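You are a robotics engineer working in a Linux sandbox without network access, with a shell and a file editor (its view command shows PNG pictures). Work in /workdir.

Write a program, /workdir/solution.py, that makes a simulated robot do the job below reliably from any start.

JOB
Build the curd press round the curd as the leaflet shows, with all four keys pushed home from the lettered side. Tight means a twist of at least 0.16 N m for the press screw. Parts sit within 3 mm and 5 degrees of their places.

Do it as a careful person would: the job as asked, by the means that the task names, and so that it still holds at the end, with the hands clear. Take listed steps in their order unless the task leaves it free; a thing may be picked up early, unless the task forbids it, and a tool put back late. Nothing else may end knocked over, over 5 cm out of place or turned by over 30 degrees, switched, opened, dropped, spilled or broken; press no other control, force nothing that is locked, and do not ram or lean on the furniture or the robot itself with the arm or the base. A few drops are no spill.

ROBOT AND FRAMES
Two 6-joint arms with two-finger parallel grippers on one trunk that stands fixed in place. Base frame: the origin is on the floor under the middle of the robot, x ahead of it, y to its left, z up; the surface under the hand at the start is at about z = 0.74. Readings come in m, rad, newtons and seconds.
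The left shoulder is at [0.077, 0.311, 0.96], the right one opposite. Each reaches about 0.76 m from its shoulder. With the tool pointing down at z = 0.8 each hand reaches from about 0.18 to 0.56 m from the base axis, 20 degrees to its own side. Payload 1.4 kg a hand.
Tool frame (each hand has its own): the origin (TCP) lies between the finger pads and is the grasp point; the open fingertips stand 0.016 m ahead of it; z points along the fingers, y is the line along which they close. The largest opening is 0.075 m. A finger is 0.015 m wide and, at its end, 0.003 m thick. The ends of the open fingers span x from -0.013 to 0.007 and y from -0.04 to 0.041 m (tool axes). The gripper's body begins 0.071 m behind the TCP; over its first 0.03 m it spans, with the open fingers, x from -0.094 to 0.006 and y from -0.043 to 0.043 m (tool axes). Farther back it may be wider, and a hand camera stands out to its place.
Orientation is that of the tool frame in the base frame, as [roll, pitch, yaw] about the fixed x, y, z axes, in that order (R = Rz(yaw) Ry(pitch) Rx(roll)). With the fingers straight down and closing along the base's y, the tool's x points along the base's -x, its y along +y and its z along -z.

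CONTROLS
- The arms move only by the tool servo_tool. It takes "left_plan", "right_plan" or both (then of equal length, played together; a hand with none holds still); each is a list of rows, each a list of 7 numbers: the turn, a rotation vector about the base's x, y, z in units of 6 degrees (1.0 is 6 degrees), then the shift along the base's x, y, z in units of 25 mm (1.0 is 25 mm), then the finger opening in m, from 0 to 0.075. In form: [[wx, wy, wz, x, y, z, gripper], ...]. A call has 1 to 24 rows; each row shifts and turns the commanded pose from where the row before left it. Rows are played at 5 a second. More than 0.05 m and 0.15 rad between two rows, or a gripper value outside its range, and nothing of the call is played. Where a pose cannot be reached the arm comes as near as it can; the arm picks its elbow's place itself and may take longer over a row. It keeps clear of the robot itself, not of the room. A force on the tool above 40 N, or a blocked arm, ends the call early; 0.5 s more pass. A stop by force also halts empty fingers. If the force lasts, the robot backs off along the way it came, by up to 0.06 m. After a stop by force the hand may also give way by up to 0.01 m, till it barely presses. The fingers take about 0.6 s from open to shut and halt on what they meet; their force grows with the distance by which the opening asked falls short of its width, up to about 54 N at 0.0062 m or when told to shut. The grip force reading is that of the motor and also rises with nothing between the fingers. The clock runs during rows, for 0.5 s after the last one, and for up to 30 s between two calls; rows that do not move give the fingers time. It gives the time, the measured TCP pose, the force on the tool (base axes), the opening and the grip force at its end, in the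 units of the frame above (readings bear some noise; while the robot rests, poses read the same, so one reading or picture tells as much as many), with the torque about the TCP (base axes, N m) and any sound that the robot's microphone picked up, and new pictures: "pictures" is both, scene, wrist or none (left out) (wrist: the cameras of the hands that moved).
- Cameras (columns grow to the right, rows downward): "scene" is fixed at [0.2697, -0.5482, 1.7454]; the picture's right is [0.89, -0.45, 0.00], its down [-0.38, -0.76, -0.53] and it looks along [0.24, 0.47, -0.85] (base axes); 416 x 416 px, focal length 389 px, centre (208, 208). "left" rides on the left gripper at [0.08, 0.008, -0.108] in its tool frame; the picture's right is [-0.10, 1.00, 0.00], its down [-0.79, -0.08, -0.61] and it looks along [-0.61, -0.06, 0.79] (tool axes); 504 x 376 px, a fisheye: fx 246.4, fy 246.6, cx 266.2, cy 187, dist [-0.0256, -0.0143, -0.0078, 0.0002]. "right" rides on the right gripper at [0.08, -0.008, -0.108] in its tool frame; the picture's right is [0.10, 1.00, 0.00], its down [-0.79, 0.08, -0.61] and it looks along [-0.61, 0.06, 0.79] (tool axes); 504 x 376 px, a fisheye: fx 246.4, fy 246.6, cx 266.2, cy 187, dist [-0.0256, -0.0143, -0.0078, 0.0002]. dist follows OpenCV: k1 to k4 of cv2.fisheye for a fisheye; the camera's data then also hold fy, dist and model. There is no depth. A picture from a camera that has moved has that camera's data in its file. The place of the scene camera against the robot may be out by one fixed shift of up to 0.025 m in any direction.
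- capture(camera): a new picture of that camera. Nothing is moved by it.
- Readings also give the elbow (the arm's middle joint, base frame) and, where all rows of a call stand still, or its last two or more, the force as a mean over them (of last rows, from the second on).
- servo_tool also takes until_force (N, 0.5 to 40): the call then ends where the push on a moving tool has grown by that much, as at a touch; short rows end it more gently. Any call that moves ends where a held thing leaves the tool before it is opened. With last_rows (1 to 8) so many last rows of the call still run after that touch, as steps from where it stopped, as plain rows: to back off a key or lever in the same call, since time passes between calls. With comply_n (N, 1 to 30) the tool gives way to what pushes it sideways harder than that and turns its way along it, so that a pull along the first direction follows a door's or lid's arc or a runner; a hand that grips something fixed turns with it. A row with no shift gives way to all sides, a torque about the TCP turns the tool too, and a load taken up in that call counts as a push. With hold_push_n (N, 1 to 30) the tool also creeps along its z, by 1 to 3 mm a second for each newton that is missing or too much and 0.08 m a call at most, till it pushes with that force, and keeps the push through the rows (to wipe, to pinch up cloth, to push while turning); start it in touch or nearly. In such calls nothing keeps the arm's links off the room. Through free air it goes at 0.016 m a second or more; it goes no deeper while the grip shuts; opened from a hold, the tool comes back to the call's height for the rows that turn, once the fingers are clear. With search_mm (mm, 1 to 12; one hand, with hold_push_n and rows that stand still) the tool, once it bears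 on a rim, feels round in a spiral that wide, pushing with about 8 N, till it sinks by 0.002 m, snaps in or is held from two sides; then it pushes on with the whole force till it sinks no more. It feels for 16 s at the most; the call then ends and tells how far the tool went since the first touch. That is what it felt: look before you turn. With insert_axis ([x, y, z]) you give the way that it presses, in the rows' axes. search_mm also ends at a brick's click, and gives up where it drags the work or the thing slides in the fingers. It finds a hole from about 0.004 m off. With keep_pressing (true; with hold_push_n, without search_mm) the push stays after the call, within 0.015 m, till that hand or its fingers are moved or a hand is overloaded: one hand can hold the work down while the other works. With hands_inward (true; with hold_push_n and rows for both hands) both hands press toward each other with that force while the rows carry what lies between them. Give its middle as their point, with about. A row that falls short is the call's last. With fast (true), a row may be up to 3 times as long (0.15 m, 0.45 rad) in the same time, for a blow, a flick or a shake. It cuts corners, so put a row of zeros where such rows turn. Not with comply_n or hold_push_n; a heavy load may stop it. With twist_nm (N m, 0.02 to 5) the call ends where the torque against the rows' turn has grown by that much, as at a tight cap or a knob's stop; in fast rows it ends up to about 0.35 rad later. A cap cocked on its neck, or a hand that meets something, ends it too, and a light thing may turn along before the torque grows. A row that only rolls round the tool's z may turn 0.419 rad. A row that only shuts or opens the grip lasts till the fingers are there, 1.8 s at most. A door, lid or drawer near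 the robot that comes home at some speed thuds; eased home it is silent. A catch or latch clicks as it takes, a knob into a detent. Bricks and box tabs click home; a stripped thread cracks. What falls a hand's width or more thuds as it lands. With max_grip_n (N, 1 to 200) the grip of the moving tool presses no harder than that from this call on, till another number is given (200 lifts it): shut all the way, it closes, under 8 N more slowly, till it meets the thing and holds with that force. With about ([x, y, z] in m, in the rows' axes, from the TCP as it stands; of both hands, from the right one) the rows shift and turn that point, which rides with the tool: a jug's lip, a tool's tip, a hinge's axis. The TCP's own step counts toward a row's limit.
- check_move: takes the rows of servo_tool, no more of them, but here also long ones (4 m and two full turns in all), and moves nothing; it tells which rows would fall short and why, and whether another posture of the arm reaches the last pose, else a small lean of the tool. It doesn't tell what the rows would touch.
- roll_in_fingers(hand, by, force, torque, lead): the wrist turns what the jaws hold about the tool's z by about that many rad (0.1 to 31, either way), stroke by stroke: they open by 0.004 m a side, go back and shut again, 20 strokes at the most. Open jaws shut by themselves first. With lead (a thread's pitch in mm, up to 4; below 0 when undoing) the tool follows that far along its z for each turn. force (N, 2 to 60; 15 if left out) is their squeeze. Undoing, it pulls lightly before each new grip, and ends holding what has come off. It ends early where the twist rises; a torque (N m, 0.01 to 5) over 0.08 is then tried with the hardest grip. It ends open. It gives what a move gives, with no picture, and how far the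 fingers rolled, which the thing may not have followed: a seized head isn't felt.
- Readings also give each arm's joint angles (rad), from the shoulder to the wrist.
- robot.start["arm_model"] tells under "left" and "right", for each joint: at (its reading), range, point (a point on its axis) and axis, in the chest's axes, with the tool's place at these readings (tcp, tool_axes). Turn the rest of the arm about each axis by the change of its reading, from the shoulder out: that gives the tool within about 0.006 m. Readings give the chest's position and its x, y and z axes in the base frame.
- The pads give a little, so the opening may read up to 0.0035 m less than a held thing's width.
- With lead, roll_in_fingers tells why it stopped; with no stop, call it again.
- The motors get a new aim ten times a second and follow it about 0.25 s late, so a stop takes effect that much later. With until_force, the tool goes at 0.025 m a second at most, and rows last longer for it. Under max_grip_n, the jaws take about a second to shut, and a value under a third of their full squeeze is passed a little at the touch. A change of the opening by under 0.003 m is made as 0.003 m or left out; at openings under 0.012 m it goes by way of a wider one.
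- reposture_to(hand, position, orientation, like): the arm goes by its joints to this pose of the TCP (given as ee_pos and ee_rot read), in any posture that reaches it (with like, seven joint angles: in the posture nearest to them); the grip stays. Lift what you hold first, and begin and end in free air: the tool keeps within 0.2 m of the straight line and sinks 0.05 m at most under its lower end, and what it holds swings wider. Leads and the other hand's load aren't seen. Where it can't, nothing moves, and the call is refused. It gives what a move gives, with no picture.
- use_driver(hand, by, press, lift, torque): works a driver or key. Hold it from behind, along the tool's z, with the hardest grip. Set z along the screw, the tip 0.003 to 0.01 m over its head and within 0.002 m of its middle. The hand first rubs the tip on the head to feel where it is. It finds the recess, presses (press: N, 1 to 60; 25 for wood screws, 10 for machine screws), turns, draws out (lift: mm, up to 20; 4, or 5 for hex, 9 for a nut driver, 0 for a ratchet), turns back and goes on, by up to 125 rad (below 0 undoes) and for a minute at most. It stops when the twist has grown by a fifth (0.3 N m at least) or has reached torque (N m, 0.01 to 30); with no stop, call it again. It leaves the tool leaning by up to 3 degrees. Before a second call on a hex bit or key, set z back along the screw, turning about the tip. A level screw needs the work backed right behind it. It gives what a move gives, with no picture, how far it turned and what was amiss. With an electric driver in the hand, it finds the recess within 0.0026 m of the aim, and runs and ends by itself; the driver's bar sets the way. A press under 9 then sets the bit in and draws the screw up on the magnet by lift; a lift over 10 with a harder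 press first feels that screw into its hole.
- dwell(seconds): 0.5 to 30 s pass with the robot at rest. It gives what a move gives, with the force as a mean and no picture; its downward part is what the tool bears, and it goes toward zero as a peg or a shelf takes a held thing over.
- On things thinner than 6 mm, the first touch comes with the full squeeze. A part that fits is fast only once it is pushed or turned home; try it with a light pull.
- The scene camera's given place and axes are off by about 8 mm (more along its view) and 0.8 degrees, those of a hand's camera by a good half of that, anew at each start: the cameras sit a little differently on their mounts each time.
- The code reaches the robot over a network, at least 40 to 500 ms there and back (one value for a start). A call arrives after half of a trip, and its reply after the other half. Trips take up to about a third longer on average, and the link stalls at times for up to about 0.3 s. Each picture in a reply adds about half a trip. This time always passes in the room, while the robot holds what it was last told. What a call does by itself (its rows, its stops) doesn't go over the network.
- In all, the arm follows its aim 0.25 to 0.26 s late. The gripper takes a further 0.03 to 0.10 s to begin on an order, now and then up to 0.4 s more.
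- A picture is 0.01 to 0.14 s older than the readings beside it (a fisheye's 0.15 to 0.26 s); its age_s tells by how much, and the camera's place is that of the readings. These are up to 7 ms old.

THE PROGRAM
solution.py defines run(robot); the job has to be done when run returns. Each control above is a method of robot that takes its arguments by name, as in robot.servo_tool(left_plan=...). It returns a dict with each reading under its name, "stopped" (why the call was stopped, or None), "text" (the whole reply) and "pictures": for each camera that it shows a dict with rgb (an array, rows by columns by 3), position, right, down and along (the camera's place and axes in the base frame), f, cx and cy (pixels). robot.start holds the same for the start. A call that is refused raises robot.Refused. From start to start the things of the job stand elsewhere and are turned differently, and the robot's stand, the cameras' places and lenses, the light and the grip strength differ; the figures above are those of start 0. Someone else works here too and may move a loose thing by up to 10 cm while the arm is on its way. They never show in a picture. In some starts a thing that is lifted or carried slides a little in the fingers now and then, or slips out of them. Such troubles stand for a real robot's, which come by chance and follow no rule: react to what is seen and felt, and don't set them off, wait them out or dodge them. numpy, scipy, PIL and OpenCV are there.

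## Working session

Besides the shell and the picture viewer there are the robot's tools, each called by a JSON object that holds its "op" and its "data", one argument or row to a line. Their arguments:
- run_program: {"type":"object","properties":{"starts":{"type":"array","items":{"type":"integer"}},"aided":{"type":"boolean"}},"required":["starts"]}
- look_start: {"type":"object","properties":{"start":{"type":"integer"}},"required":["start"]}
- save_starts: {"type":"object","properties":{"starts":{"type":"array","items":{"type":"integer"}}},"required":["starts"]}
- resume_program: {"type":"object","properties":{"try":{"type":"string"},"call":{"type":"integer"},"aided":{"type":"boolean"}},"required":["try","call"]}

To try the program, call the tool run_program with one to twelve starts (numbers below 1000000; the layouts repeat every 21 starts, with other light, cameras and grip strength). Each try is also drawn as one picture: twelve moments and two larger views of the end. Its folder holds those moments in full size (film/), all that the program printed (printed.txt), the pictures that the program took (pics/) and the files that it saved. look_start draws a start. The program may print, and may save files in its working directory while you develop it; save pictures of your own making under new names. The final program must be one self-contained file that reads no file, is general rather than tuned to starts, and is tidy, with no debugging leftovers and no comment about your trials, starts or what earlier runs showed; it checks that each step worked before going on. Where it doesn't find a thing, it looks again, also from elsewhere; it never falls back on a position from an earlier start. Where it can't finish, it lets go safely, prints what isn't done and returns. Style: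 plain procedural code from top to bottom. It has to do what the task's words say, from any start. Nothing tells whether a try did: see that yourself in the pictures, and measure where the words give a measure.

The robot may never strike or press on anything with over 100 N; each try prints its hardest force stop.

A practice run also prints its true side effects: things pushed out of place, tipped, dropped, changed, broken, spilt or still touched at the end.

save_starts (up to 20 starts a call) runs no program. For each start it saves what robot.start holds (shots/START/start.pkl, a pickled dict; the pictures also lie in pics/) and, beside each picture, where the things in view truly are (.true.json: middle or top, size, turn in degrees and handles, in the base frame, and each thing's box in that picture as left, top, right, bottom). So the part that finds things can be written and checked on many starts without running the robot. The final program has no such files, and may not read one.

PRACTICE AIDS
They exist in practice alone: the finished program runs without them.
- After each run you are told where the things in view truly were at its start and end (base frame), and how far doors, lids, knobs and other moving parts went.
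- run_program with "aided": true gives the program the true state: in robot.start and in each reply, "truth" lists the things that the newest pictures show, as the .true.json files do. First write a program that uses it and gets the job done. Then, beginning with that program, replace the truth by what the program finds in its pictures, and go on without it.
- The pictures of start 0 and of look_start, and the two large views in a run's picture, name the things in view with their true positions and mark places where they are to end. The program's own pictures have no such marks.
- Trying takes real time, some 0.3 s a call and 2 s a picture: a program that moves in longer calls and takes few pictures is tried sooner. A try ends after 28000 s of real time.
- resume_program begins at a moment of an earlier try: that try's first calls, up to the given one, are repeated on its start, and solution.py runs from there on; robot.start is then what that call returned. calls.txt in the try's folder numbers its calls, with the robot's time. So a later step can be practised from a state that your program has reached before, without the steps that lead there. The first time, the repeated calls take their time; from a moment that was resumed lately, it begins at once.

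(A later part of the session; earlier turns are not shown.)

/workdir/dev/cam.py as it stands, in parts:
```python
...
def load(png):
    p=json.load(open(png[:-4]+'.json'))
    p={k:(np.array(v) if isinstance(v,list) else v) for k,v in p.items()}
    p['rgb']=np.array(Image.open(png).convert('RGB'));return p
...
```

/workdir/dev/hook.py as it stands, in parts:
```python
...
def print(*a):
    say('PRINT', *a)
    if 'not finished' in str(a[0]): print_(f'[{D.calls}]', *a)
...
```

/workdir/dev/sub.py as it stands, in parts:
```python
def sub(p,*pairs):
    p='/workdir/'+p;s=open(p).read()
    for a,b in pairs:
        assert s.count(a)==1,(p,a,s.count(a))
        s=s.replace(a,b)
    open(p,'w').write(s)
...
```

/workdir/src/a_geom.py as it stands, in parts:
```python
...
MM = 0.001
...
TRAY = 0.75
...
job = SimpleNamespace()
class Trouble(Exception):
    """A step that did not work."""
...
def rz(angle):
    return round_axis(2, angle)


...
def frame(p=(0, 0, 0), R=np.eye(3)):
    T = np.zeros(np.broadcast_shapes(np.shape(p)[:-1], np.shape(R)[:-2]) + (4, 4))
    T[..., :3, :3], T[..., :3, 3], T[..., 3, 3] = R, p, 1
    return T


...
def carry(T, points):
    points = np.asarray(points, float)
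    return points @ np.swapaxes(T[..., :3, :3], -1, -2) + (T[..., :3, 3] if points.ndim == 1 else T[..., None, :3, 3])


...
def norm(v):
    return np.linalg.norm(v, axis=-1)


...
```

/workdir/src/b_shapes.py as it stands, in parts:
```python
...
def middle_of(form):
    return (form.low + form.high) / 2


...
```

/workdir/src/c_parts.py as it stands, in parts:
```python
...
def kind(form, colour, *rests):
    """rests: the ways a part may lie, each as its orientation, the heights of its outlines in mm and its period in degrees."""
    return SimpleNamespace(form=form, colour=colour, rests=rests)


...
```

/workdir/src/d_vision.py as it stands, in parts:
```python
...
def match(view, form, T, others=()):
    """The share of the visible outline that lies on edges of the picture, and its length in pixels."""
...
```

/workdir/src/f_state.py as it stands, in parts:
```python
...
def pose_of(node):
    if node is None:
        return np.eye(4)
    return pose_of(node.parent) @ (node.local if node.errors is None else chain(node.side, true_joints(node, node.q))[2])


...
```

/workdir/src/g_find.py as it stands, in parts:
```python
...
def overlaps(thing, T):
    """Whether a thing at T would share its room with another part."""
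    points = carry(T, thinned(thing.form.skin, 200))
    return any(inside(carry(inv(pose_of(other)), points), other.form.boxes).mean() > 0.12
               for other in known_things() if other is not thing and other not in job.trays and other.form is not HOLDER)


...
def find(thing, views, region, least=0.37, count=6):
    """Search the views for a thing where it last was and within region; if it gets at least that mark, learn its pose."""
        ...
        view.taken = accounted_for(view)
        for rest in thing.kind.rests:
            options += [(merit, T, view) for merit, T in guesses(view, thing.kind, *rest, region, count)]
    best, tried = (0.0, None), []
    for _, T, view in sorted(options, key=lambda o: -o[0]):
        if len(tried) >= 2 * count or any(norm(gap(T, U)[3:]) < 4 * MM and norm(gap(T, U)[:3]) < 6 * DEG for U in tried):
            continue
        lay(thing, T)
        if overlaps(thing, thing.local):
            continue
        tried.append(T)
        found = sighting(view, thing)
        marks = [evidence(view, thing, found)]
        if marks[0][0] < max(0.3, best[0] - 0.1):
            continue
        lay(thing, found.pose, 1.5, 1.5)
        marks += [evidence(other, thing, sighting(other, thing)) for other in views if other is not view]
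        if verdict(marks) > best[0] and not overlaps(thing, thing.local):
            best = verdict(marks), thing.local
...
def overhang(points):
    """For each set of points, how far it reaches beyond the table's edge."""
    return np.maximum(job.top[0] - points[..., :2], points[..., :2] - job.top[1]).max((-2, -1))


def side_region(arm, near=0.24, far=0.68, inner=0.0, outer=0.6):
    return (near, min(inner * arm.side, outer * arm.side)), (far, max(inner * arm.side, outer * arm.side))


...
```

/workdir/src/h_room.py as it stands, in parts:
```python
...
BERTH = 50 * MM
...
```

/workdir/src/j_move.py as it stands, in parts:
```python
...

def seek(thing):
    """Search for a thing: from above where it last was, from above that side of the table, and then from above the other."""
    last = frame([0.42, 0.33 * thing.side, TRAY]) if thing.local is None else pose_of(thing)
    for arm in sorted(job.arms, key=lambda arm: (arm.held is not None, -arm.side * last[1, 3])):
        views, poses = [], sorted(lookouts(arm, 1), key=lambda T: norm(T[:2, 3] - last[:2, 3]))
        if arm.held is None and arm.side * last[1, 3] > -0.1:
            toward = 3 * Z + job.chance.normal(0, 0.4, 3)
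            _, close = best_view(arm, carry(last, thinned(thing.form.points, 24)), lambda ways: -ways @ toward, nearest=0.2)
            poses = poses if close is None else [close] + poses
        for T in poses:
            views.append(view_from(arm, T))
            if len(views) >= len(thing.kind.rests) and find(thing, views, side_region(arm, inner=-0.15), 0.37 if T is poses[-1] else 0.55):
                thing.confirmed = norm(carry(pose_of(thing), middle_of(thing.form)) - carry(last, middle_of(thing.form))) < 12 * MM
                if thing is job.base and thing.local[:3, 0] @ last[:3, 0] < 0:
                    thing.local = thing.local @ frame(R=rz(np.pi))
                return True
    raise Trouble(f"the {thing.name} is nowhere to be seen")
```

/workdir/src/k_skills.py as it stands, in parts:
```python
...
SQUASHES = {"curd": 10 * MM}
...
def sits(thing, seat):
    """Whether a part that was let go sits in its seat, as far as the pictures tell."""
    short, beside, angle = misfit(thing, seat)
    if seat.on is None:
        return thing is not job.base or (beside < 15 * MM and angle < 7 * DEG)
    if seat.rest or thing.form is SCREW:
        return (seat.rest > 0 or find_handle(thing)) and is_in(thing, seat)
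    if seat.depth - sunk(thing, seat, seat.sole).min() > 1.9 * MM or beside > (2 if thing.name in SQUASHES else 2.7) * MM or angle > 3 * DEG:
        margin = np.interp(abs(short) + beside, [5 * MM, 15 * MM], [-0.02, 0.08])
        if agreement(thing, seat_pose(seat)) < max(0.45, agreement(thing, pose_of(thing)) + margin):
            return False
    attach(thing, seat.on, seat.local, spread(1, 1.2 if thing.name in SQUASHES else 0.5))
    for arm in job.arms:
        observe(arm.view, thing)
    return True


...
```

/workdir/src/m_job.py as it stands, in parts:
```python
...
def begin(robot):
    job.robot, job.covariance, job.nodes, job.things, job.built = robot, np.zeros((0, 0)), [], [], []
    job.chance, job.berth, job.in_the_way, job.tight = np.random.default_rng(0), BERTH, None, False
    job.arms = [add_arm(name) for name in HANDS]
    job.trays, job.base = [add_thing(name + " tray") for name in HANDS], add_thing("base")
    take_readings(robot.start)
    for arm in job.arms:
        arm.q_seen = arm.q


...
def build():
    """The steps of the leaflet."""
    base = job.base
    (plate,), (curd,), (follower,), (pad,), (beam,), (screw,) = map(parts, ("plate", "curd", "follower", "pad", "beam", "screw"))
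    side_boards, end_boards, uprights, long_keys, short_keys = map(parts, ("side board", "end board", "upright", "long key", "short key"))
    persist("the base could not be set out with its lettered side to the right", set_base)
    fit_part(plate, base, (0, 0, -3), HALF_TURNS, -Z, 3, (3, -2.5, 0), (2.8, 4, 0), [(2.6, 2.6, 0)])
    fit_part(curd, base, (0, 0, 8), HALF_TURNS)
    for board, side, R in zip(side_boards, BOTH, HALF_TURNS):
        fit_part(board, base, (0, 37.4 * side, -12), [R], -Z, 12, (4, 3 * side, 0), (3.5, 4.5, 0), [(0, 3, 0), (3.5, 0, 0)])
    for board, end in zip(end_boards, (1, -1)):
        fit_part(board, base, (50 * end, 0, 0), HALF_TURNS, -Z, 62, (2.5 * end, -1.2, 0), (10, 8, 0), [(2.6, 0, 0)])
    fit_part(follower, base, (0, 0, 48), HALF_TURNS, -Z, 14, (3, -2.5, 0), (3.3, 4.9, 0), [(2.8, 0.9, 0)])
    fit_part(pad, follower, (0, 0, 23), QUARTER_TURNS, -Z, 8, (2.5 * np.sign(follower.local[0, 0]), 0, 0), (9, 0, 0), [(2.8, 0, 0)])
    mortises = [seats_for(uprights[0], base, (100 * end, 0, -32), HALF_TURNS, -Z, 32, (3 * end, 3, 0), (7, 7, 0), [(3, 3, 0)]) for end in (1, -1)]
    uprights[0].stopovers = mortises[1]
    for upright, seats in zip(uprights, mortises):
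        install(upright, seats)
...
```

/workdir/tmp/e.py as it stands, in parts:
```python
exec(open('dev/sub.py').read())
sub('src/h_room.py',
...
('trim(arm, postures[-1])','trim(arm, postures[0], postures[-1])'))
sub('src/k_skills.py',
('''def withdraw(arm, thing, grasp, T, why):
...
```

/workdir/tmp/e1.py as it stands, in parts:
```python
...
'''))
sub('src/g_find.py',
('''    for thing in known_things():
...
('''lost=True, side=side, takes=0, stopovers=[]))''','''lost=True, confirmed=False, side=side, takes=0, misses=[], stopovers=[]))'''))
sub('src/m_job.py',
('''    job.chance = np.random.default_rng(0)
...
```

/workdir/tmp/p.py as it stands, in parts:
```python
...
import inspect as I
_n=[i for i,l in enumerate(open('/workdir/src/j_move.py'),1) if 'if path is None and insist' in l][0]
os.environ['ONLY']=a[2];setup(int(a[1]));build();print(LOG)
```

```bash
cd /workdir && for s in 77 78 80 73 74 75 76 79 81 83; do echo "== $s"; awk '/===== 4/,/===== 6/' runs/030_start$s/log.txt | grep -E "set_toe|enter|push|is_in|=====|plan" | cut -c13-150 | sed 's/  */ /g' | awk '/=====/{n++} n==2' ; done | head -120
```

```text
== 77
===== 5 side board
plan side board left -0.77 direct pt [ 0. 0. 72.] lean 14 skew 6 seat [430. 35. 773.]
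plan side board left -0.03 direct pt [-0.05 -0.04 72.68] lean 13 skew 0 seat [430. 35. 773.]
 set_toe 2 foot [ 4.8 3.6 15.6] rot [ 4.5 -3.8 0. ] toe [ 5. 3.8 10.4] F [-0. -0. -0.8]
 enter 2 foot [ 5. -0.8 9.4] rot [ 4.2 -3.8 0.1] toe [ 5.1 -0.7 4.3] F [-0. -1.4 -1. ]
 enter 2 foot [ 0.1 -1. 5.8] rot [-0.3 -4. 0. ] toe [ 0.3 -1. 1. ] F [-1.6 -0. -1. ]
 enter 2 foot [-1. 0.4 0.4] rot [0.2 0. 0.3] F [-0. -0. -1.5]
is_in True foot [-0.4 1.1 0.2] rot [ 0.2 -0.2 0.1]
== 78
===== 5 side board
plan side board left -0.66 direct pt [ 0. 0. 70.] lean 7 skew 6 seat [425. 35. 774.]
plan side board left -0.0 direct pt [ 0.29 -0.05 71.98] lean 6 skew 0 seat [425. 35. 774.]
 set_toe 2 foot [ 5. 1.9 15.5] rot [ 4.5 -3.8 -0.1] toe [ 5.2 2.2 10.4] F [ 0. 0. -0.8]
 enter 2 foot [ 4.3 -0.6 9.2] rot [ 4.3 -3.2 0.3] toe [ 4.5 -0.8 4.7] F [-0. -1.4 -1. ]
 enter 2 foot [-0.9 -0.4 5.5] rot [ 0.2 -3.3 0.1] toe [-0.8 -0.5 1.5] F [-1.6 -0. -1. ]
 enter 2 foot [-0.7 0.7 0.1] rot [ 0. 0.4 -0.1] F [ 0. 0. -1.5]
is_in True foot [ 0.1 0.8 -0. ] rot [0. 0.1 0. ]
== 80
===== 5 side board
plan side board left -1.69 direct pt [ 0. 0. 72.] lean 18 skew 12 seat [432. 27. 773.]
plan side board left -0.79 direct pt [ 0.41 0.11 68.99] lean 16 skew 0 seat [431. 27. 773.]
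 set_toe 2 foot [ 5.3 2.1 16.7] rot [ 4.5 -3.9 -0.1] toe [ 5.5 2.5 11.3] F [-0. 0. -0.8]
 enter 2 foot [ 6. -0.5 14.8] rot [ 4. -3.9 0.4] toe [ 6.2 -0.8 9.6] F [-0. -1.4 -1. ]
 set_toe 2 foot [ 3.9 2.6 16. ] rot [ 4.7 -3.6 -0. ] toe [ 4. 2.8 11. ] F [-0. 0. -0.8]
 enter 2 foot [ 4.7 -1.3 14.8] rot [ 4.2 -3.8 0.1] toe [ 4.8 -1.3 9.8] F [-0. -1.3 -1. ]
 set_toe 2 foot [ 4.8 3.4 17. ] rot [ 4.4 -4. 0.2] toe [ 5. 3.4 11.6] F [-0. -0. -0.8]
 enter 2 foot [ 3.3 -1. 12.7] rot [ 4. -3.4 0. ] toe [ 3.4 -0.9 8.1] F [ 0. -1.4 -1. ]
 enter 2 foot [-0. -0.1 9.2] rot [-0.1 -3.8 0.3] toe [ 0.2 -0.4 4.6] F [-1.6 0. -1. ]
 enter 2 foot [-0.2 0.4 1. ] rot [-0.1 -0. 0.2] F [-0. -0. -1.5]
is_in True foot [-0.2 1.4 0.3] rot [0.5 0.2 0. ]
== 73
===== 5 side board
plan side board left -1.19 direct pt [ 0. 0. 70.] lean 14 skew 12 seat [439. 34. 773.]
plan side board left -0.51 direct pt [ 0.26 -0.02 69.55] lean 12 skew 0 seat [439. 34. 773.]
 set_toe 2 foot [ 4. 2.5 16.1] rot [ 4.5 -3.4 -0. ] toe [ 4.2 2.7 11.4] F [ 0. 0. -0.8]
 enter 2 foot [ 3.8 -0.6 10.4] rot [ 4.3 -3.4 0. ] toe [ 3.9 -0.4 5.7] F [ 0. -1.3 -1. ]
 enter 2 foot [-0.3 0.4 5.8] rot [ 0.2 -3.4 0.4] toe [-0.2 -0.1 1.6] F [-1.6 0. -1. ]
 enter 2 foot [ 0.7 -0.1 0.3] rot [-0. 0.1 -0. ] F [ 0. 0. -1.5]
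is_in True foot [ 0.3 0.9 -0. ] rot [0.2 0.1 0.1]
== 74
===== 5 side board
plan side board left -0.66 direct pt [ 0. 0. 72.] lean 9 skew 6 seat [432. 30. 773.]
plan side board left -1.07 direct pt [ 0.28 0.1 67.51] lean 8 skew 0 seat [432. 30. 773.]
 set_toe 2 foot [ 3. 1. 10.8] rot [ 4.4 -3.5 0.2] toe [3.2 0.9 6. ] F [-0. 0. -0.8]
 enter 2 foot [ 3.2 -0.4 8.7] rot [ 4.2 -3.5 0.4] toe [ 3.4 -0.7 3.9] F [ 0. -1.4 -1. ]
 enter 2 foot [-0.5 -1.9 4.7] rot [-0.2 -3.3 0. ] toe [-0.4 -2. 0.7] F [-1.6 0. -1. ]
 enter 2 foot [-1.2 -0. 0.2] rot [-0.2 0.2 0.2] F [-0. 0. -1.5]
is_in True foot [-0.2 1. 0.2] rot [0. 0.1 0.2]
== 75
===== 5 side board
plan side board left -0.15 direct pt [ 0. 0. 72.] lean 7 skew 0 seat [430. 33. 773.]
plan side board left -0.0 direct pt [ 0.15 -0.04 73.94] lean 5 skew 0 seat [430. 33. 773.]
 set_toe 2 foot [ 3.2 5.1 16.1] rot [ 4.8 -3.3 0.2] toe [ 3.4 5. 11.5] F [-0. 0. -0.8]
 enter 2 foot [ 2.7 -1.5 8.7] rot [ 4.2 -3. 0.2] toe [ 2.9 -1.6 4.4] F [-0. -1.3 -1. ]
 enter 2 foot [-1. -1. 4.5] rot [-0.1 -3.5 0. ] toe [-0.9 -1. 0.3] F [-1.6 -0. -1. ]
 enter 2 foot [-0.4 -0.2 -0. ] rot [-0.2 0.1 0.1] F [-0. 0. -1.5]
is_in True foot [0.3 0.6 0. ] rot [-0.2 -0.1 -0.1]
== 76
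===== 5 side board
plan side board left -0.18 direct pt [ 0. 0. 72.] lean 6 skew 0 seat [430. 37. 773.]
plan side board left -0.04 direct pt [-0.43 -0.04 71.86] lean 6 skew 0 seat [430. 37. 773.]
 set_toe 2 foot [ 4.8 1.8 16.4] rot [ 4.4 -3.8 -0.1] toe [ 4.9 2.1 11.2] F [ 0. 0. -0.8]
 enter 2 foot [ 3.8 -0.2 8.7] rot [ 4.2 -3.2 0.3] toe [ 4. -0.4 4.2] F [ 0. -1.3 -1. ]
 enter 2 foot [-0.5 -0.9 4.2] rot [-0.1 -3.4 0. ] toe [-0.4 -0.9 0.1] F [-1.6 0. -1. ]
 enter 2 foot [0.2 0.1 0.6] rot [ 0.1 -0. 0. ] F [ 0. 0. -1.5]
is_in True foot [0.1 0.6 0.1] rot [0.1 0.2 0.1]
== 79
===== 5 side board
plan side board left -0.48 direct pt [ 0. 0. 72.] lean 12 skew 0 seat [430. 36. 773.]
plan side board left -0.01 direct pt [-0.27 -0.13 73.07] lean 12 skew 0 seat [430. 36. 773.]
 set_toe 2 foot [ 3.7 4.1 16.2] rot [ 4.5 -3.7 -0.4] toe [ 3.8 4.8 11.1] F [ 0. 0. -0.8]
 enter 2 foot [ 4.4 -0.5 10.3] rot [ 4.2 -3.5 -0.1] toe [ 4.6 -0.2 5.5] F [ 0. -1.4 -1. ]
 enter 2 foot [ 1. -0.1 5.3] rot [-0.2 -3.7 -0.1] toe [ 1.2 -0. 0.8] F [-1.6 0. -1. ]
 enter 2 foot [0.7 0.7 0.8] rot [-0.2 -0.3 -0.2] F [ 0. 0. -1.5]
is_in True foot [0.1 1.3 0.3] rot [-0.1 0.2 -0.1]
== 81
===== 5 side board
plan side board left -1.95 direct pt [ 0. 0. 72.] lean 30 skew 18 seat [477. 36. 773.]
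plan side board left -1.84 staging pt [ 0. 0. 68.] lean 49 skew 12 seat [482. 463. 750.]
plan side board left -0.81 staging pt [ 2.18 -0.13 69.63] lean 49 skew 0 seat [482. 463. 750.]
 set_toe 2 foot [-0.3 0.7 0.5] rot [-0.1 0.2 0.1] toe [-0.3 0.7 0.5] F [0. 0. 0.]
plan side board left -0.21 direct pt [ 0. 0. 72.] lean 12 skew 0 seat [477. 36. 773.]
plan side board left -0.15 direct pt [ 0.79 -0.07 71.07] lean 12 skew 0 seat [477. 36. 773.]
 set_toe 2 foot [ 4.4 1.7 17.2] rot [ 4.3 -4. 0.1] toe [ 4.6 1.9 11.8] F [-0. 0. -0.8]
 enter 2 foot [ 3.9 -0.4 9.7] rot [ 4.1 -3.4 0.5] toe [ 4.1 -0.8 5.1] F [-0. -1.3 -1. ]
 enter 2 foot [ 0.2 -1.1 4.9] rot [-0.1 -3.6 0. ] toe [ 0.4 -1.2 0.5] F [-1.6 -0. -1. ]
 enter 2 foot [-0.4 0.1 1. ] rot [-0.4 -0.2 -0.1] F [-0. 0. -1.5]
is_in True foot [0.2 0.8 0.2] rot [-0.1 -0.1 -0. ]
== 83
===== 5 side board
plan side board left -0.67 direct pt [ 0. 0. 72.] lean 9 skew 6 seat [429. 17. 773.]
plan side board left -0.19 direct pt [ 1.45 -0.05 70.05] lean 7 skew 0 seat [429. 17. 773.]
 set_toe 2 foot [ 4.1 1.8 15.6] rot [ 4.7 -3.6 -0.3] toe [ 4.2 2.4 10.7] F [ 0. -0. -0.8]
 enter 2 foot [ 5.1 -0.4 10.5] rot [ 4.4 -3.4 0.1] toe [ 5.2 -0.4 5.8] F [ 0. -1.4 -1. ]
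 enter 2 foot [-0.6 -1.2 8.5] rot [ 0. -3.5 -0. ] toe [-0.5 -1.2 4.3] F [-1.6 0. -1. ]
 enter 2 foot [-0.8 -0.3 0.2] rot [-0. 0.2 0. ] F [ 0. -0. -1.5]
is_in True foot [0.2 0.5 0.3] rot [0.1 0. 0.1]
```

```bash
cd /workdir && cat dev/show.py; ls runs/030_start74/v | grep jpg | sed -n '1,400p' | tr '\n' ' ' | cut -c600-1100; G=.7 python3 dev/show.py 030_start74 3 - 175 177 179 181 183 186
```

```text
import cv2,numpy as np,glob,sys,os
if os.path.exists("/workdir/tmp/a.png"): os.remove("/workdir/tmp/a.png")
# show.py run cols crop(x0,y0,x1,y1|-) calls...
run,cols,crop=sys.argv[1],int(sys.argv[2]),sys.argv[3]
ims=[]
for c in sys.argv[4:]:
    r=run
    if ':' in c: r,c=c.split(':')
    f=glob.glob(f'/workdir/runs/{r}/v/{int(c):04d}?.jpg')[0];im=cv2.imread(f)
    if crop!='-':
        x0,y0,x1,y1=map(int,crop.split(','));im=im[y0:y1,x0:x1]
    im=((im/255.)**float(os.environ.get("G",1))*255).astype(np.uint8);z=float(os.environ.get("S",1));im=cv2.resize(im,None,fx=z,fy=z,interpolation=cv2.INTER_CUBIC);cv2.putText(im,f[-9:-4],(5,20),0,.7,(0,0,255),2);ims.append(im)
while len(ims)%cols: ims.append(ims[0]*0)
S=np.vstack([np.hstack(ims[i:i+cols]) for i in range(0,len(ims),cols)])
if S.shape[1]>1500: S=cv2.resize(S,None,fx=1500/S.shape[1],fy=1500/S.shape[1],interpolation=cv2.INTER_AREA)
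cv2.imwrite('/workdir/tmp/a.png',S)
 0193r.jpg 0195r.jpg 0197r.jpg 0199r.jpg 0201r.jpg 0203l.jpg 0205l.jpg 0207l.jpg 0209l.jpg 0211r.jpg 0213r.jpg 0215r.jpg 0217r.jpg 0219r.jpg 0221l.jpg 0224l.jpg 0226l.jpg 0228l.jpg 0230l.jpg 0232l.jpg 0234r.jpg 0236r.jpg 0238r.jpg 0240r.jpg 0242r.jpg 0245r.jpg 0247r.jpg 0249r.jpg 0251r.jpg 0253r.jpg 0259r.jpg 0261r.jpg 0263r.jpg 0265r.jpg 0267r.jpg 0269r.jpg 0271r.jpg 0273r.jpg 0276r.jpg 0278r.jpg 0280r.jpg 0282r.jpg 0284r.jpg 0286r.jpg 0288r.jpg 0294r.jpg 0296r.jpg 0298r.jpg 0300r.jpg 0302r.jpg Traceback (most recent call last):
  File "/workdir/dev/show.py", line 9, in <module>
    f=glob.glob(f'/workdir/runs/{r}/v/{int(c):04d}?.jpg')[0];im=cv2.imread(f)
      ~~~~~~~~~~~~~~~~~~~~~~~~~~~~~~~~~~~~~~~~~~~~~~~~~~~^^^
IndexError: list index out of range
```

View /workdir/tmp/a.png

```text
The path /workdir/tmp/a.png does not exist. Please provide a valid path.
```

```bash
cd /workdir && ls runs/030_start74/v | grep jpg | awk '$0>"0168" && $0<"0192"' | tr '\n' ' '; G=.7 python3 dev/show.py 030_start74 3 - 174 177 179 181 183 185 2>&1 | tail -1
```

```text
0168l.jpg 0175r.jpg 0177r.jpg 0179r.jpg 0181r.jpg 0183r.jpg 0185r.jpg 0187r.jpg IndexError: list index out of range
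```

```bash
cd /workdir && G=.7 python3 dev/show.py 030_start74 3 - 168 175 177 181 183 185 2>&1 | tail -1; sed -n '/^ *168 /,/^ *184 /p' runs/030_start74/log.txt | cut -c1-200
```

```text
 168  270.8 look l end bo 0.64/124/1 d13.9,8.7 T [ 69.2 182.8  21.5] est [ 61.  195.7   9.6] tilt 1 yaw -73.0
 168  270.8    CURD 6 T [-0.4 -2.2 28.5] est [-0.9  0.3 28.2] tilt 0 yaw 0.0
 168  270.8    in hand [-28.1   0.1  74.8] [ 0.1 -8.5  0.1]
 168  270.8 plan end board left -0.02 direct pt [ 0.22 -3.6  70.54] lean 12 skew 0 seat [470. -19. 785.]
 168  270.8 CHECKPOINT put
 169  274.3 move r at [ 289. -450.  999.] len 377 err [-0.6  0.4 -1.1] w 75.0
 170  274.3 FORCED DROP end board 1 of 12
 171  278.4 fingers l 19.0 -> 19.0 F 0.0 moved [-0.9  0.2 -0.4]
 172  280.4 move l at [461.  15. 984.] len 45 err [ 0.6  0.2 -2.1] w 19.0
 172  280.4 move l at [461.  15. 984.] len 207 err [-0.1 21.7 37.7] w 19.0
 172  280.4 PRINT Trying again: the end board slipped out of the fingers
 173  284.2 move l at [ 290.  450. 1003.] len 468 err [-0.2  0.1  3. ] w 19.0
 174  288.2 move r at [558. -24. 858.] len 521 err [-0.3  1.5 -0.4] w 75.0
 175  288.2 look r left t 0.95/281/2 d2.4,0.3 | base 0.86/485/3 d0.7,0.2 T d[121. 161.  11.] tilt 0 yaw -90.0
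 175  288.2    CURD 6 T [-0.5 -2.2 28.5] est [-0.9  0.3 28.2] tilt 0 yaw 0.0
 176  292.4 move r at [ 421. -155. 1001.] len 237 err [ 0.3  0.9 -0.6] w 75.0
 177  292.4 look r right  0.93/151/6 d3.0,0.3 | base 0.86/744/3 d0.7,0.1 T d[121. 161.  11.] tilt 0 yaw -90.0
 177  292.4    CURD 6 T [-0.4 -2.2 28.5] est [-0.9  0.3 28.2] tilt 0 yaw 0.0
 177  292.4 find end board False 0.41 False
 178  296.1 move r at [ 489. -320.  980.] len 181 err [ 1.3  1.8 -0.6] w 75.0
 179  296.1 look r right  0.91/191/4 d2.0,0.2 | base 0.88/301/1 d0.3,0.1 T d[121. 161.  11.] tilt 0 yaw -90.0
 179  296.1    CURD 6 T [-0.4 -2.2 28.5] est [-0.9  0.3 28.2] tilt 0 yaw 0.0
 179  296.1 find end board False 0.41 False
 180  299.9 move r at [ 369. -360.  979.] len 127 err [-0.6 -0.  -2.8] w 75.0
 181  299.9 look r base 0.85/582/0 d0.3,0.0 T d[121. 161.  11.] tilt 0 yaw -90.0
 181  299.9    CURD 6 T [-0.4 -2.2 28.5] est [-0.9  0.3 28.2] tilt 0 yaw 0.0
 181  299.9 find end board False 0.47 False
 182  303.9 move r at [ 307. -377.  962.] len 69 err [ 0.6 -0.4  1.1] w 75.0
 183  303.9 look r right  0.91/524/4 d2.2,0.3 | base 0.81/541/1 d0.6,0.1 T d[121. 161.  11.] tilt 0 yaw -90.0
 183  303.9    CURD 6 T [-0.4 -2.2 28.5] est [-0.9  0.3 28.2] tilt 0 yaw 0.0
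 183  303.9 find end board True 0.43 [ 282. -171.  771.]
 183  303.9 plan end board right -0.39 direct pt [ 0.  0. 60.] lean 18 skew 0 seat [470. -18. 786.]
 184  311.5 move r at [ 281. -187.  852.] len 220 err [-1.5  0.9  0.1] w 19.0
```

View /workdir/tmp/a.png

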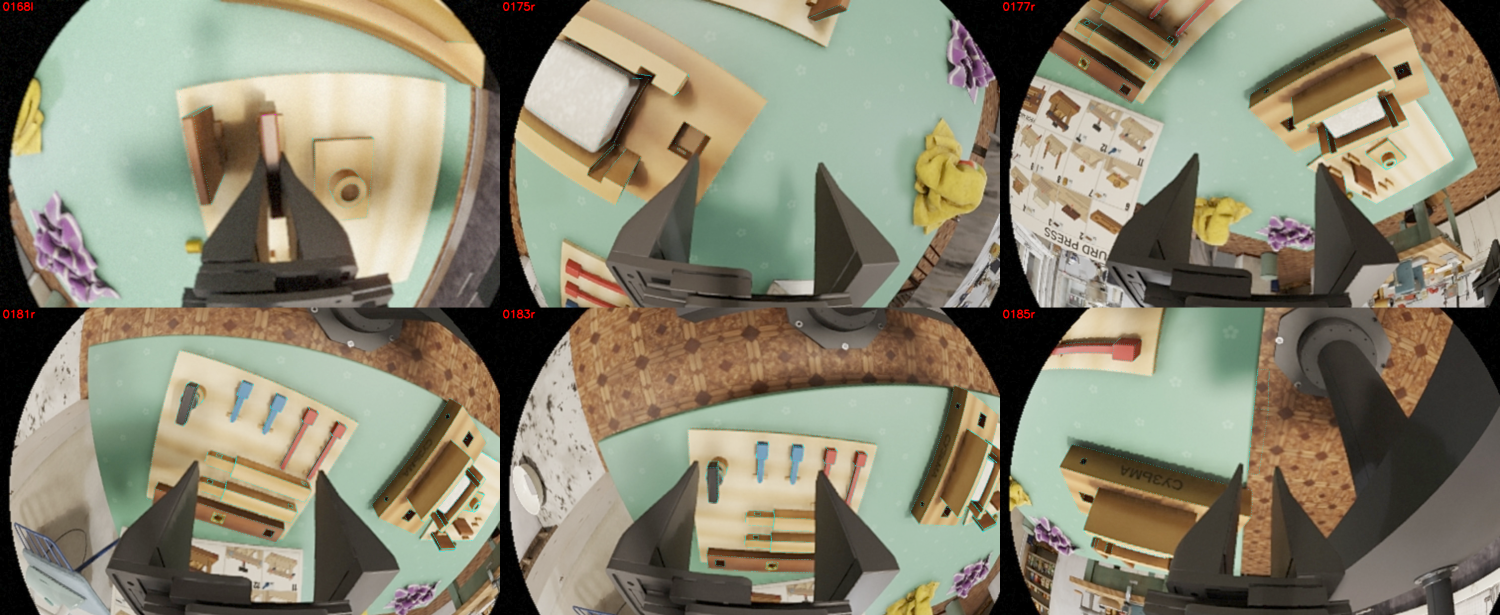

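```bash
cd /workdir && cat dev/ck.py; cat > tmp/top.py <<'EOF'
exec(open('/workdir/dev/ck.py').read().split("if __name__")[0])
EOF
python3 - <<'EOF'
import glob,pickle,sys,types,numpy as np
class Node:
    pass
m=types.ModuleType('solmod');m.Node=Node;sys.modules['solmod']=m
class U(pickle.Unpickler):
    def persistent_load(s,k): return None
for r in sorted(glob.glob('/workdir/runs/030_start*')):
    f=sorted(glob.glob(r+'/ck_*.pkl'))[0]
    c=U(open(f,'rb')).load()[3]
    print(r[-7:],(c['top']*1000).round().tolist(),[(t.local[:2,3]*1000).round().tolist() for t in c['trays']])
EOF
```

```text
exec(open('/workdir/dev/t.py').read())
import types
_m = types.ModuleType('solmod'); _m.Node = Node; sys.modules['solmod'] = _m
_STATIC = {**{('kind', n): k for n, k in KINDS.items()}, **{('form', n): k.form for n, k in KINDS.items()}}
class _U(pickle.Unpickler):
    def persistent_load(self, k): return _STATIC.get(tuple(k))
def load_state(f):
    c=_U(open(f,'rb')).load();vars(job).clear();vars(job).update(c[3]);job.covariance=job.covariance.astype(float);return c
start73 [[280.0, -620.0], [796.0, 576.0]] [[484.0, 282.0], [478.0, -331.0]]
start74 [[272.0, -656.0], [796.0, 540.0]] [[474.0, 246.0], [491.0, -372.0]]
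start75 [[232.0, -568.0], [796.0, 624.0]] [[407.0, 343.0], [427.0, -297.0]]
start76 [[232.0, -568.0], [796.0, 628.0]] [[432.0, 333.0], [432.0, -277.0]]
start77 [[276.0, -572.0], [796.0, 628.0]] [[470.0, 337.0], [478.0, -279.0]]
start78 [[276.0, -628.0], [796.0, 564.0]] [[481.0, 285.0], [472.0, -357.0]]
start79 [[236.0, -612.0], [796.0, 580.0]] [[436.0, 294.0], [426.0, -307.0]]
start80 [[268.0, -668.0], [796.0, 532.0]] [[497.0, 233.0], [472.0, -393.0]]
start81 [[336.0, -512.0], [796.0, 684.0]] [[525.0, 385.0], [531.0, -240.0]]
start83 [[288.0, -672.0], [796.0, 520.0]] [[484.0, 229.0], [480.0, -386.0]]
```

```bash
cd /workdir && python3 - <<'EOF'
exec(open('dev/sub.py').read())
sub('src/g_find.py',
("""        if overlaps(thing, thing.local):
            continue
        tried.append(T)""","""        if overlaps(thing, thing.local) or overhang(carry(T, middle_of(thing.form)[None])) > -15 * MM:
            continue
        tried.append(T)"""))
sub('src/m_job.py',
("""    job.chance, job.berth, job.in_the_way, job.tight = np.random.default_rng(0), BERTH, None, False
""","""    job.chance, job.berth, job.in_the_way, job.tight = np.random.default_rng(0), BERTH, None, False
    job.top = np.array([[-1, -1], [1, 1]])
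"""),
("(3.5, 4.5, 0), [(0, 3, 0)","(3.5, 3, 0), [(0, 3, 0)"))
sub('src/j_move.py',
('''def seek(thing):
    """Search for a thing: from above where it last was, from above that side of the table, and then from above the other."""
    last = frame([0.42, 0.33 * thing.side, TRAY]) if thing.local is None else pose_of(thing)
    for arm in sorted(job.arms, key=lambda arm: (arm.held is not None, -arm.side * last[1, 3])):
''','''def search(thing, last):
    """Look for a thing from above where it last was, from above that side of the table, and then from above the other; whether it is found.

    A poor match is taken only if neither side shows a better one.
    """
    poor = []
    for arm in sorted(job.arms, key=lambda arm: (arm.held is not None, -arm.side * last[1, 3])):
'''),
('''            if len(views) >= len(thing.kind.rests) and find(thing, views, side_region(arm, inner=-0.15), 0.37 if T is poses[-1] else 0.55):
                thing.confirmed = norm(carry(pose_of(thing), middle_of(thing.form)) - carry(last, middle_of(thing.form))) < 12 * MM
                if thing is job.base and thing.local[:3, 0] @ last[:3, 0] < 0:
                    thing.local = thing.local @ frame(R=rz(np.pi))
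                return True
    raise Trouble(f"the {thing.name} is nowhere to be seen")''',
'''            if len(views) >= min(2, len(thing.kind.rests)) and find(thing, views, side_region(arm, inner=-0.15), 0.55):
                return True
        poor.append((thing.mark, views, side_region(arm, inner=-0.15)))
    return find(thing, *max(poor, key=lambda match: match[0])[1:])


def seek(thing):
    """Find a thing that is lost; the base is taken to have kept its way round."""
    last = frame([0.42, 0.33 * thing.side, TRAY]) if thing.local is None else pose_of(thing)
    if not search(thing, last):
        raise Trouble(f"the {thing.name} is nowhere to be seen")
    thing.confirmed = norm(carry(pose_of(thing), middle_of(thing.form)) - carry(last, middle_of(thing.form))) < 12 * MM
    if thing is job.base and thing.local[:3, 0] @ last[:3, 0] < 0:
        thing.local = thing.local @ frame(R=rz(np.pi))
    return True'''))
sub('src/k_skills.py',("beside > (2 if thing.name in SQUASHES else 2.7) * MM","beside > (1.8 if thing.name in SQUASHES else 2.7) * MM"))
EOF
grep -n "ASLANT" src/*.py; grep -n "def sits" -A18 src/k_skills.py
```

```text
src/i_grasp.py:49:ASLANT = [lean * s for lean in (42, 48, 54, 60, 66, 78, 90) for s in BOTH]
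src/i_grasp.py:57:                             *either_way_up(END_BOARD, pinches([(x, 0, z, 2) for x in (-6.5, -5, 5, 6.5) for z in (40, 52)], [Y], 70, ASLANT))),
269:def sits(thing, seat):
270-    """Whether a part that was let go sits in its seat, as far as the pictures tell."""
271-    short, beside, angle = misfit(thing, seat)
272-    if seat.on is None:
273-        return thing is not job.base or (beside < 15 * MM and angle < 7 * DEG)
274-    if seat.rest or thing.form is SCREW:
275-        return (seat.rest > 0 or find_handle(thing)) and is_in(thing, seat)
276-    if seat.depth - sunk(thing, seat, seat.sole).min() > 1.9 * MM or beside > (1.8 if thing.name in SQUASHES else 2.7) * MM or angle > 3 * DEG:
277-        margin = np.interp(abs(short) + beside, [5 * MM, 15 * MM], [-0.02, 0.08])
278-        if agreement(thing, seat_pose(seat)) < max(0.45, agreement(thing, pose_of(thing)) + margin):
279-            return False
280-    attach(thing, seat.on, seat.local, spread(1, 1.2 if thing.name in SQUASHES else 0.5))
281-    for arm in job.arms:
282-        observe(arm.view, thing)
283-    return True
284-
285-
286-def leave(arm, seat):
287-    """Count the held part as lying in its seat, or else on what is under it."""
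```

```bash
cd /workdir && sed -n '/^ *246 /,/^ *262 /p' runs/030_start83/log.txt | cut -c1-200 | grep -v CURD | head -40; echo; sed -n '/^ *324 /,/^ *372 /p' runs/030_start73/log.txt | grep -E "PRINT|find|plan" | cut -c1-200 | head -12;  sed -n '/^ *330 /,/^ *380 /p' runs/030_start74/log.txt | grep -E "PRINT|find|plan|FORCED" | cut -c1-200 | head -12
```

```text
 246  429.0 FORCED DROP end board 3 of 14
 247  433.7 fingers l 19.0 -> 19.0 F 0.0 moved [-0.2  0.   0. ]
 248  435.8 move l at [385.   1. 977.] len 45 err [ 1.4 -0.4 -1. ] w 19.0
 248  435.8 move l at [385.   1. 977.] len 270 err [ 0.8 -1.6 44.8] w 19.0
 248  435.8 PRINT Trying again: the end board slipped out of the fingers
 249  439.5 move l at [ 290.  451. 1001.] len 459 err [-0.4  0.7  0.9] w 19.0
 250  443.4 move r at [426.  14. 896.] len 494 err [-1.2  1.  -0.3] w 75.0
 251  443.4 look r base 0.79/580/15 d1.5,0.4 T d[ 85. -20.  45.] tilt 180 yaw 75.0
 252  447.2 move r at [ 397. -120. 1004.] len 177 err [-0.6 -0.8 -2.5] w 75.0
 253  447.2 look r right  0.88/214/12 d4.3,0.5 | base 0.73/776/2 d0.5,0.1 T d[ 85. -20.  45.] tilt 180 yaw 75.0
 253  447.2 find end board False 0.47 False
 254  451.4 move r at [ 367. -352.  986.] len 237 err [0.6 1.  2.9] w 75.0
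 255  451.4 look r base 0.75/581/4 d0.8,0.1 T d[ 85. -20.  45.] tilt 180 yaw 75.0
 255  451.4 find end board False 0.5 False
 256  455.6 move r at [ 294. -364.  970.] len 76 err [-0.   1.   0.9] w 75.0
 257  455.6 look r base 0.64/512/2 d0.5,0.0 T d[ 85. -20.  45.] tilt 180 yaw 75.0
 257  455.6 find end board False 0.39 False
 258  460.8 move r at [ 484. -393.  971.] len 191 err [ 0.  -1.6 -0.9] w 75.0
 259  460.8 look r base 0.76/168/1 d0.9,0.1 T d[ 85. -20.  45.] tilt 180 yaw 75.0
 259  460.8 find end board True 0.37 [ 270. -394.  771.]
 259  460.8 plan end board right -0.43 direct pt [ 0.  0. 60.] lean 24 skew 0 seat [371.  -6. 785.]
 260  468.2 move r at [ 271. -372.  851.] len 245 err [ 1.5 -0.2  0.7] w 19.4
 261  468.2 look r end bo! 0.31/328/7 d0.0,0.0 T d[190. 369.  45.] tilt 180 yaw 75.0
 262  470.1 move r at [ 269. -372.  849.] len 3 err [-0.2  0.3 -1.1] w 19.4

 325  610.5 PRINT Trying again: the left arm cannot reach far enough
 329  618.0 find end board True 0.76 [582.  67. 745.]
 329  618.0 PRINT Trying again: no hand can take the end board to its place
 333  632.3 find end board True 0.81 [582.  68. 745.]
 333  632.3 PRINT Trying again: no hand can take the end board to its place
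 337  647.8 find end board True 0.83 [582.  68. 745.]
 337  647.8 PRINT Trying again: no hand can take the end board to its place
 341  662.1 find end board True 0.81 [582.  68. 745.]
 341  662.1 PRINT Trying again: no hand can take the end board to its place
 345  677.0 find end board True 0.83 [582.  68. 745.]
 345  677.0 PRINT Trying again: no hand can take the end board to its place
 349  690.6 find end board True 0.82 [583.  68. 745.]
 330  576.1 find end board True 0.68 [501. 124. 761.]
 330  576.1 plan end board left -2.63 direct pt [ 0.  0. 60.] lean 60 skew 12 seat [373.   8. 785.]
 331  584.4 PRINT Trying again: the left arm is held up
 331  584.4 plan end board left -2.83 staging pt [-5.  0. 40.] lean 29 skew 0 seat [430. 303. 750.]
 333  592.3 PRINT Trying again: the end board lies otherwise than was thought
 333  592.3 plan end board left -1.3 direct pt [ 0.  0. 60.] lean 68 skew 0 seat [373.   8. 785.]
 334  599.0 PRINT Trying again: the left arm is held up
 334  599.0 plan end board left -2.19 direct pt [  0. -12.  60.] lean 70 skew 0 seat [373.   8. 785.]
 337  605.0 PRINT Trying again: the left arm is held up
 337  605.0 plan end board left -2.83 staging pt [-6.5  0.  40. ] lean 29 skew 0 seat [361. 461. 740.]
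 340  614.9 PRINT Trying again: the end board is not where it was
 344  620.2 find end board True 0.69 [549. 101. 761.]
```

```bash
cd /workdir && for s in 77 78 80 73 74 75 76 79 81 83; do echo "== $s"; awk '/===== 3/,/===== 4/' runs/030_start$s/log.txt | grep -E "rest_in|fits|CURD|fingers" | tail -6 | cut -c13-150 | sed 's/  */ /g' ; done; awk '/===== 3/,/===== 4/' runs/030_start77/log.txt | tail -22 | cut -c1-190
```

```text
== 77
fingers l 0.0 -> 50.5 F 1.5 moved [-0.4 0.2 -0.2]
 rest_in 2 foot [-1.3 0.2 -0.4] rot [ 0.2 0.2 -0.1] toe [-1.3 0.2 -0.4] F [ 0. 0. -2.6]
fingers l 63.0 -> 63.1 F 0.1 moved [-0.3 0.3 -0.8]
 CURD 3 T [-2. -0.7 28.5] est [-1.5 -0. 27.4] tilt 0 yaw 180.0
 CURD 3 T [-2. -0.7 28.5] est [-2. 0.3 28.4] tilt 0 yaw 180.0
fits True foot [-1.7 -0. 0.4] rot [-1. -0.9 -1. ] [] -> foot [-1.7 0. 0.2] rot [-0.3 -0.1 0.4]
== 78
fingers l 0.0 -> 47.9 F 3.5 moved [-0.3 0.2 -0.1]
 rest_in 2 foot [ 0.9 -0.6 0.5] rot [ 0. -0.1 -0.3] toe [ 0.9 -0.6 0.5] F [-0. -0. -2.6]
fingers l 63.0 -> 62.8 F 0.0 moved [ 0.2 -0.4 0.1]
 CURD 3 T [ 0.4 -0.9 28.5] est [ 1.8 -0.5 28.3] tilt 0 yaw 180.0
 CURD 3 T [ 0.4 -0.9 28.5] est [ 1.2 -0.3 28.9] tilt 0 yaw 180.0
fits True foot [ 0.9 -0.4 0.9] rot [-0.3 0.7 -0. ] [] -> foot [ 0.9 -0.3 0.7] rot [-0.2 0.6 -0. ]
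== 80
 rest_in 2 foot [0.4 1.3 0.2] rot [ 0.2 -0.2 0.1] toe [0.4 1.3 0.2] F [ 0. -0. -2.6]
 rest_in 2 foot [-0.4 0.6 1.1] rot [ 0.2 -0.2 0. ] toe [-0.4 0.6 1.1] F [ 0. -0. -2.6]
fingers l 63.0 -> 63.3 F 0.1 moved [ 1.3 -1.5 0.8]
 CURD 3 T [-0.4 1.1 28.5] est [-0. 0.4 27.8] tilt 0 yaw 1.0
 CURD 3 T [-0.4 1.1 28.5] est [-0.9 0.6 28.7] tilt 0 yaw 1.0
fits True foot [-1. 0.4 0.7] rot [-0.4 0.2 0.2] [] -> foot [-1.1 0.3 0.6] rot [-0.5 -0.2 0.1]
== 73
 rest_in 2 foot [-1.8 0. 0.4] rot [-0.1 0.3 -0.1] toe [-1.8 0. 0.4] F [ 0. -0. -2.6]
 rest_in 2 foot [ 1.5 -0.1 1. ] rot [-0.1 -0.1 -0.1] toe [ 1.5 -0.1 1. ] F [ 0. -0. -2.6]
fingers l 63.0 -> 63.2 F 0.0 moved [ 0.1 -0.1 -0. ]
 CURD 3 T [ 0.9 0.3 28.5] est [ 1.3 0.2 28. ] tilt 0 yaw 180.0
 CURD 3 T [ 0.8 0.3 28.5] est [ 0.9 0.5 28.6] tilt 0 yaw 180.0
fits True foot [0.8 0.2 0.6] rot [-0.7 0.3 0.3] [] -> foot [0.6 0.3 0.5] rot [-0.6 0.1 0.3]
== 74
fingers l 0.0 -> 48.0 F 8.5 moved [-0.7 -0.5 -1.1]
 rest_in 2 foot [-0.8 0.9 -0.2] rot [ 0.1 0.3 -0. ] toe [-0.8 0.9 -0.2] F [-0. -0. -2.6]
fingers l 63.0 -> 63.4 F 0.1 moved [ 1.2 -0.8 1.3]
 CURD 3 T [-1. -0.2 28.5] est [-0.6 0.3 28.3] tilt 0 yaw 0.0
 CURD 3 T [-1. -0.2 28.5] est [-0.9 0.4 28.5] tilt 0 yaw 0.0
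fits True foot [-0.9 0.6 0.5] rot [ 0.6 -0.2 -0. ] [] -> foot [-0.8 0.6 0.5] rot [ 0.5 -0.3 -0. ]
== 75
fingers l 0.0 -> 50.4 F 1.7 moved [-0.7 0.1 -1.3]
 rest_in 2 foot [ 0.2 -1.2 0.6] rot [-0.1 -0.1 -0.1] toe [ 0.2 -1.2 0.6] F [ 0. -0. -2.6]
fingers l 63.0 -> 63.4 F 0.1 moved [-0.7 0.7 -0.5]
 CURD 3 T [-0.3 1. 28.5] est [-0.3 0. 28.1] tilt 0 yaw 0.0
 CURD 3 T [-0.4 1. 28.5] est [-0.5 0.3 28.6] tilt 0 yaw 0.0
fits True foot [-0.4 -0.2 0.6] rot [-1.2 -0.3 -0.2] [] -> foot [-0.4 0.1 0.5] rot [-1. -0.3 -0.2]
== 76
fingers l 0.0 -> 48.0 F 8.0 moved [0.5 0.1 0. ]
 rest_in 2 foot [-0.4 0.7 -0.1] rot [ 0.5 -0. -0. ] toe [-0.4 0.7 -0.1] F [ 0. -0. -2.6]
fingers l 63.0 -> 63.5 F 0.0 moved [ 0.2 -1.1 2. ]
 CURD 3 T [-1.1 -0.2 28.5] est [-0.5 0.2 27.5] tilt 0 yaw 180.0
 CURD 3 T [-1.1 -0.2 28.5] est [-1.2 0.3 28.4] tilt 0 yaw 180.0
fits True foot [-1.2 0.1 0.4] rot [-0.5 -0. 0.1] [] -> foot [-1.1 0. 0.3] rot [-0.6 0. 0. ]
== 79
 rest_in 2 foot [ 1. 1.3 -0.1] rot [-0.1 0. 0. ] toe [ 1. 1.3 -0.1] F [ 0. 0. -2.6]
 rest_in 2 foot [0.6 0.8 1.1] rot [ 0. -0.1 0. ] toe [0.6 0.8 1.1] F [ 0. 0. -2.6]
fingers l 63.0 -> 63.0 F 0.1 moved [ 0. -0.1 -0. ]
 CURD 3 T [ 0.7 1.1 28.5] est [ 0.7 0.7 27.8] tilt 0 yaw 1.0
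 CURD 3 T [ 0.7 1.1 28.5] est [ 0.5 0.9 28.2] tilt 0 yaw 1.0
fits True foot [0.5 0.9 0.2] rot [-0. 0. 0.3] [] -> foot [0.5 0.8 0.2] rot [-0.2 0. 0.3]
== 81
fingers l 0.0 -> 48.8 F 3.3 moved [ 0.1 0.2 -1.7]
 rest_in 2 foot [1.3 0.1 0.9] rot [-0.2 -0.3 -0.2] toe [1.3 0.1 0.9] F [-0. 0. -2.6]
fingers l 63.0 -> 62.9 F 0.0 moved [ 0.1 -0. 0.1]
 CURD 3 T [ 1.1 -0. 28.5] est [ 0.5 0.3 27.3] tilt 0 yaw 180.0
 CURD 3 T [ 1. -0. 28.5] est [ 1. 2.2 27.7] tilt 0 yaw 180.0
fits True foot [ 1.2 2. -0.3] rot [-0.6 -0.5 -1.9] [0.71 0.53] -> foot [ 0.5 0.5 -0.1] rot [ 0.2 -0.9 -0. ]
== 83
fingers l 0.0 -> 48.3 F 5.2 moved [ 0.2 0.1 -0.6]
 rest_in 2 foot [-0.4 0.6 -0.8] rot [ 0.2 -0.1 0.3] toe [-0.4 0.6 -0.8] F [-0. 0. -2.6]
fingers l 63.0 -> 62.9 F 0.1 moved [ 0.2 -0.2 1.2]
 CURD 3 T [ 1. 0.2 28.5] est [ 0.4 1. 28.1] tilt 0 yaw 181.0
 CURD 3 T [ 1. 0.2 28.5] est [ 0.5 1.1 28.3] tilt 0 yaw 181.0
fits True foot [0.8 1. 0.3] rot [-0.3 -0.8 1.7] [] -> foot [0.9 1. 0.3] rot [-0.4 -0.7 1.6]
 120  220.0    in hand [ 2.5 -0.1 30.3] [-0.2  1.   0. ]
 120  220.0 plan curd left -0.0 direct pt [-0.03  0.12 20.41] lean 7 skew 0 seat [421.  -1. 793.]
 120  220.0 CHECKPOINT put
 121  225.6 move l at [420.   1. 844.] len 462 err [0.1 1.9 0.7] w 47.1
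 122  228.5 move r at [ 387. -130.  818.] len 108 err [-0.3  1.4  1.4] w 74.9
 123  228.5 look l base 0.88/789/1 d0.8,0.1 | curd 0.75/285/3 d0.7,0.2 T [ 1.   0.  50.5] est [ 0.   0.6 49.4] tilt 1 yaw 179.0
 123  228.5    in hand [ 3.1 -0.  30. ] [-0.1  1.2  0.1]
 124  228.5 look r base 0.77/1195/1 d0.4,0.1 | curd 0.76/267/7 d0.8,0.6 T [ 0.9  0.  50.5] est [ 0.5  0.7 49.5] tilt 1 yaw 179.0
 125  230.9 move l at [420.  -0. 836.] len 12 err [-0.1  0.4  2. ] w 47.1
 126  230.9 look l base 0.86/809/0 d0.1,0.1 | curd 0.83/278/0 d2.7,0.2 T [-0.  -0.2 40.5] est [-0.4  0.4 42.7] tilt 1 yaw 179.0
 126  230.9    in hand [ 2.5  0.  27.4] [-0.   0.4  0.2]
 127  230.9 look r base 0.78/1195/0 d0.1,0.0 | curd 0.63/262/11 d3.2,1.0 T [-0.  -0.2 40.5] est [ 0.6  0.6 39.7] tilt 1 yaw 179.0
 128  234.2   set_toe 2 foot [-1.3  0.3  1.1] rot [ 0.  -0.1 -0.1] toe [-1.3  0.3  1.1] F [0. 0. 0.]
 129  236.3   rest_in 2 foot [-1.3  0.2 -0.4] rot [ 0.2  0.2 -0.1] toe [-1.3  0.2 -0.4] F [ 0.   0.  -2.6]
 130  237.4 fingers l 63.0 -> 63.1 F 0.1 moved [-0.3  0.3 -0.8]
 131  239.4 move l at [414.   2. 864.] len 45 err [-0.4  1.  -3.6] w 63.1
 132  239.4 look l base 0.87/1054/1 d0.7,0.1 | curd 0.86/298/1 d0.4,1.1 T [-2.  -0.7 28.5] est [-1.5 -0.  27.4] tilt 0 yaw 180.0
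 132  239.4    CURD 3 T [-2.  -0.7 28.5] est [-1.5 -0.  27.4] tilt 0 yaw 180.0
 133  239.4 look r base 0.78/1200/0 d0.1,0.0 | curd 0.67/218/3 d1.2,1.9 T [-2.  -0.7 28.5] est [-2.   0.3 28.4] tilt 0 yaw 180.0
 133  239.4    CURD 3 T [-2.  -0.7 28.5] est [-2.   0.3 28.4] tilt 0 yaw 180.0
 133  239.4 fits True foot [-1.7 -0.   0.4] rot [-1.  -0.9 -1. ] [] -> foot [-1.7  0.   0.2] rot [-0.3 -0.1  0.4]
 133  239.4 ===== 4 side board
```

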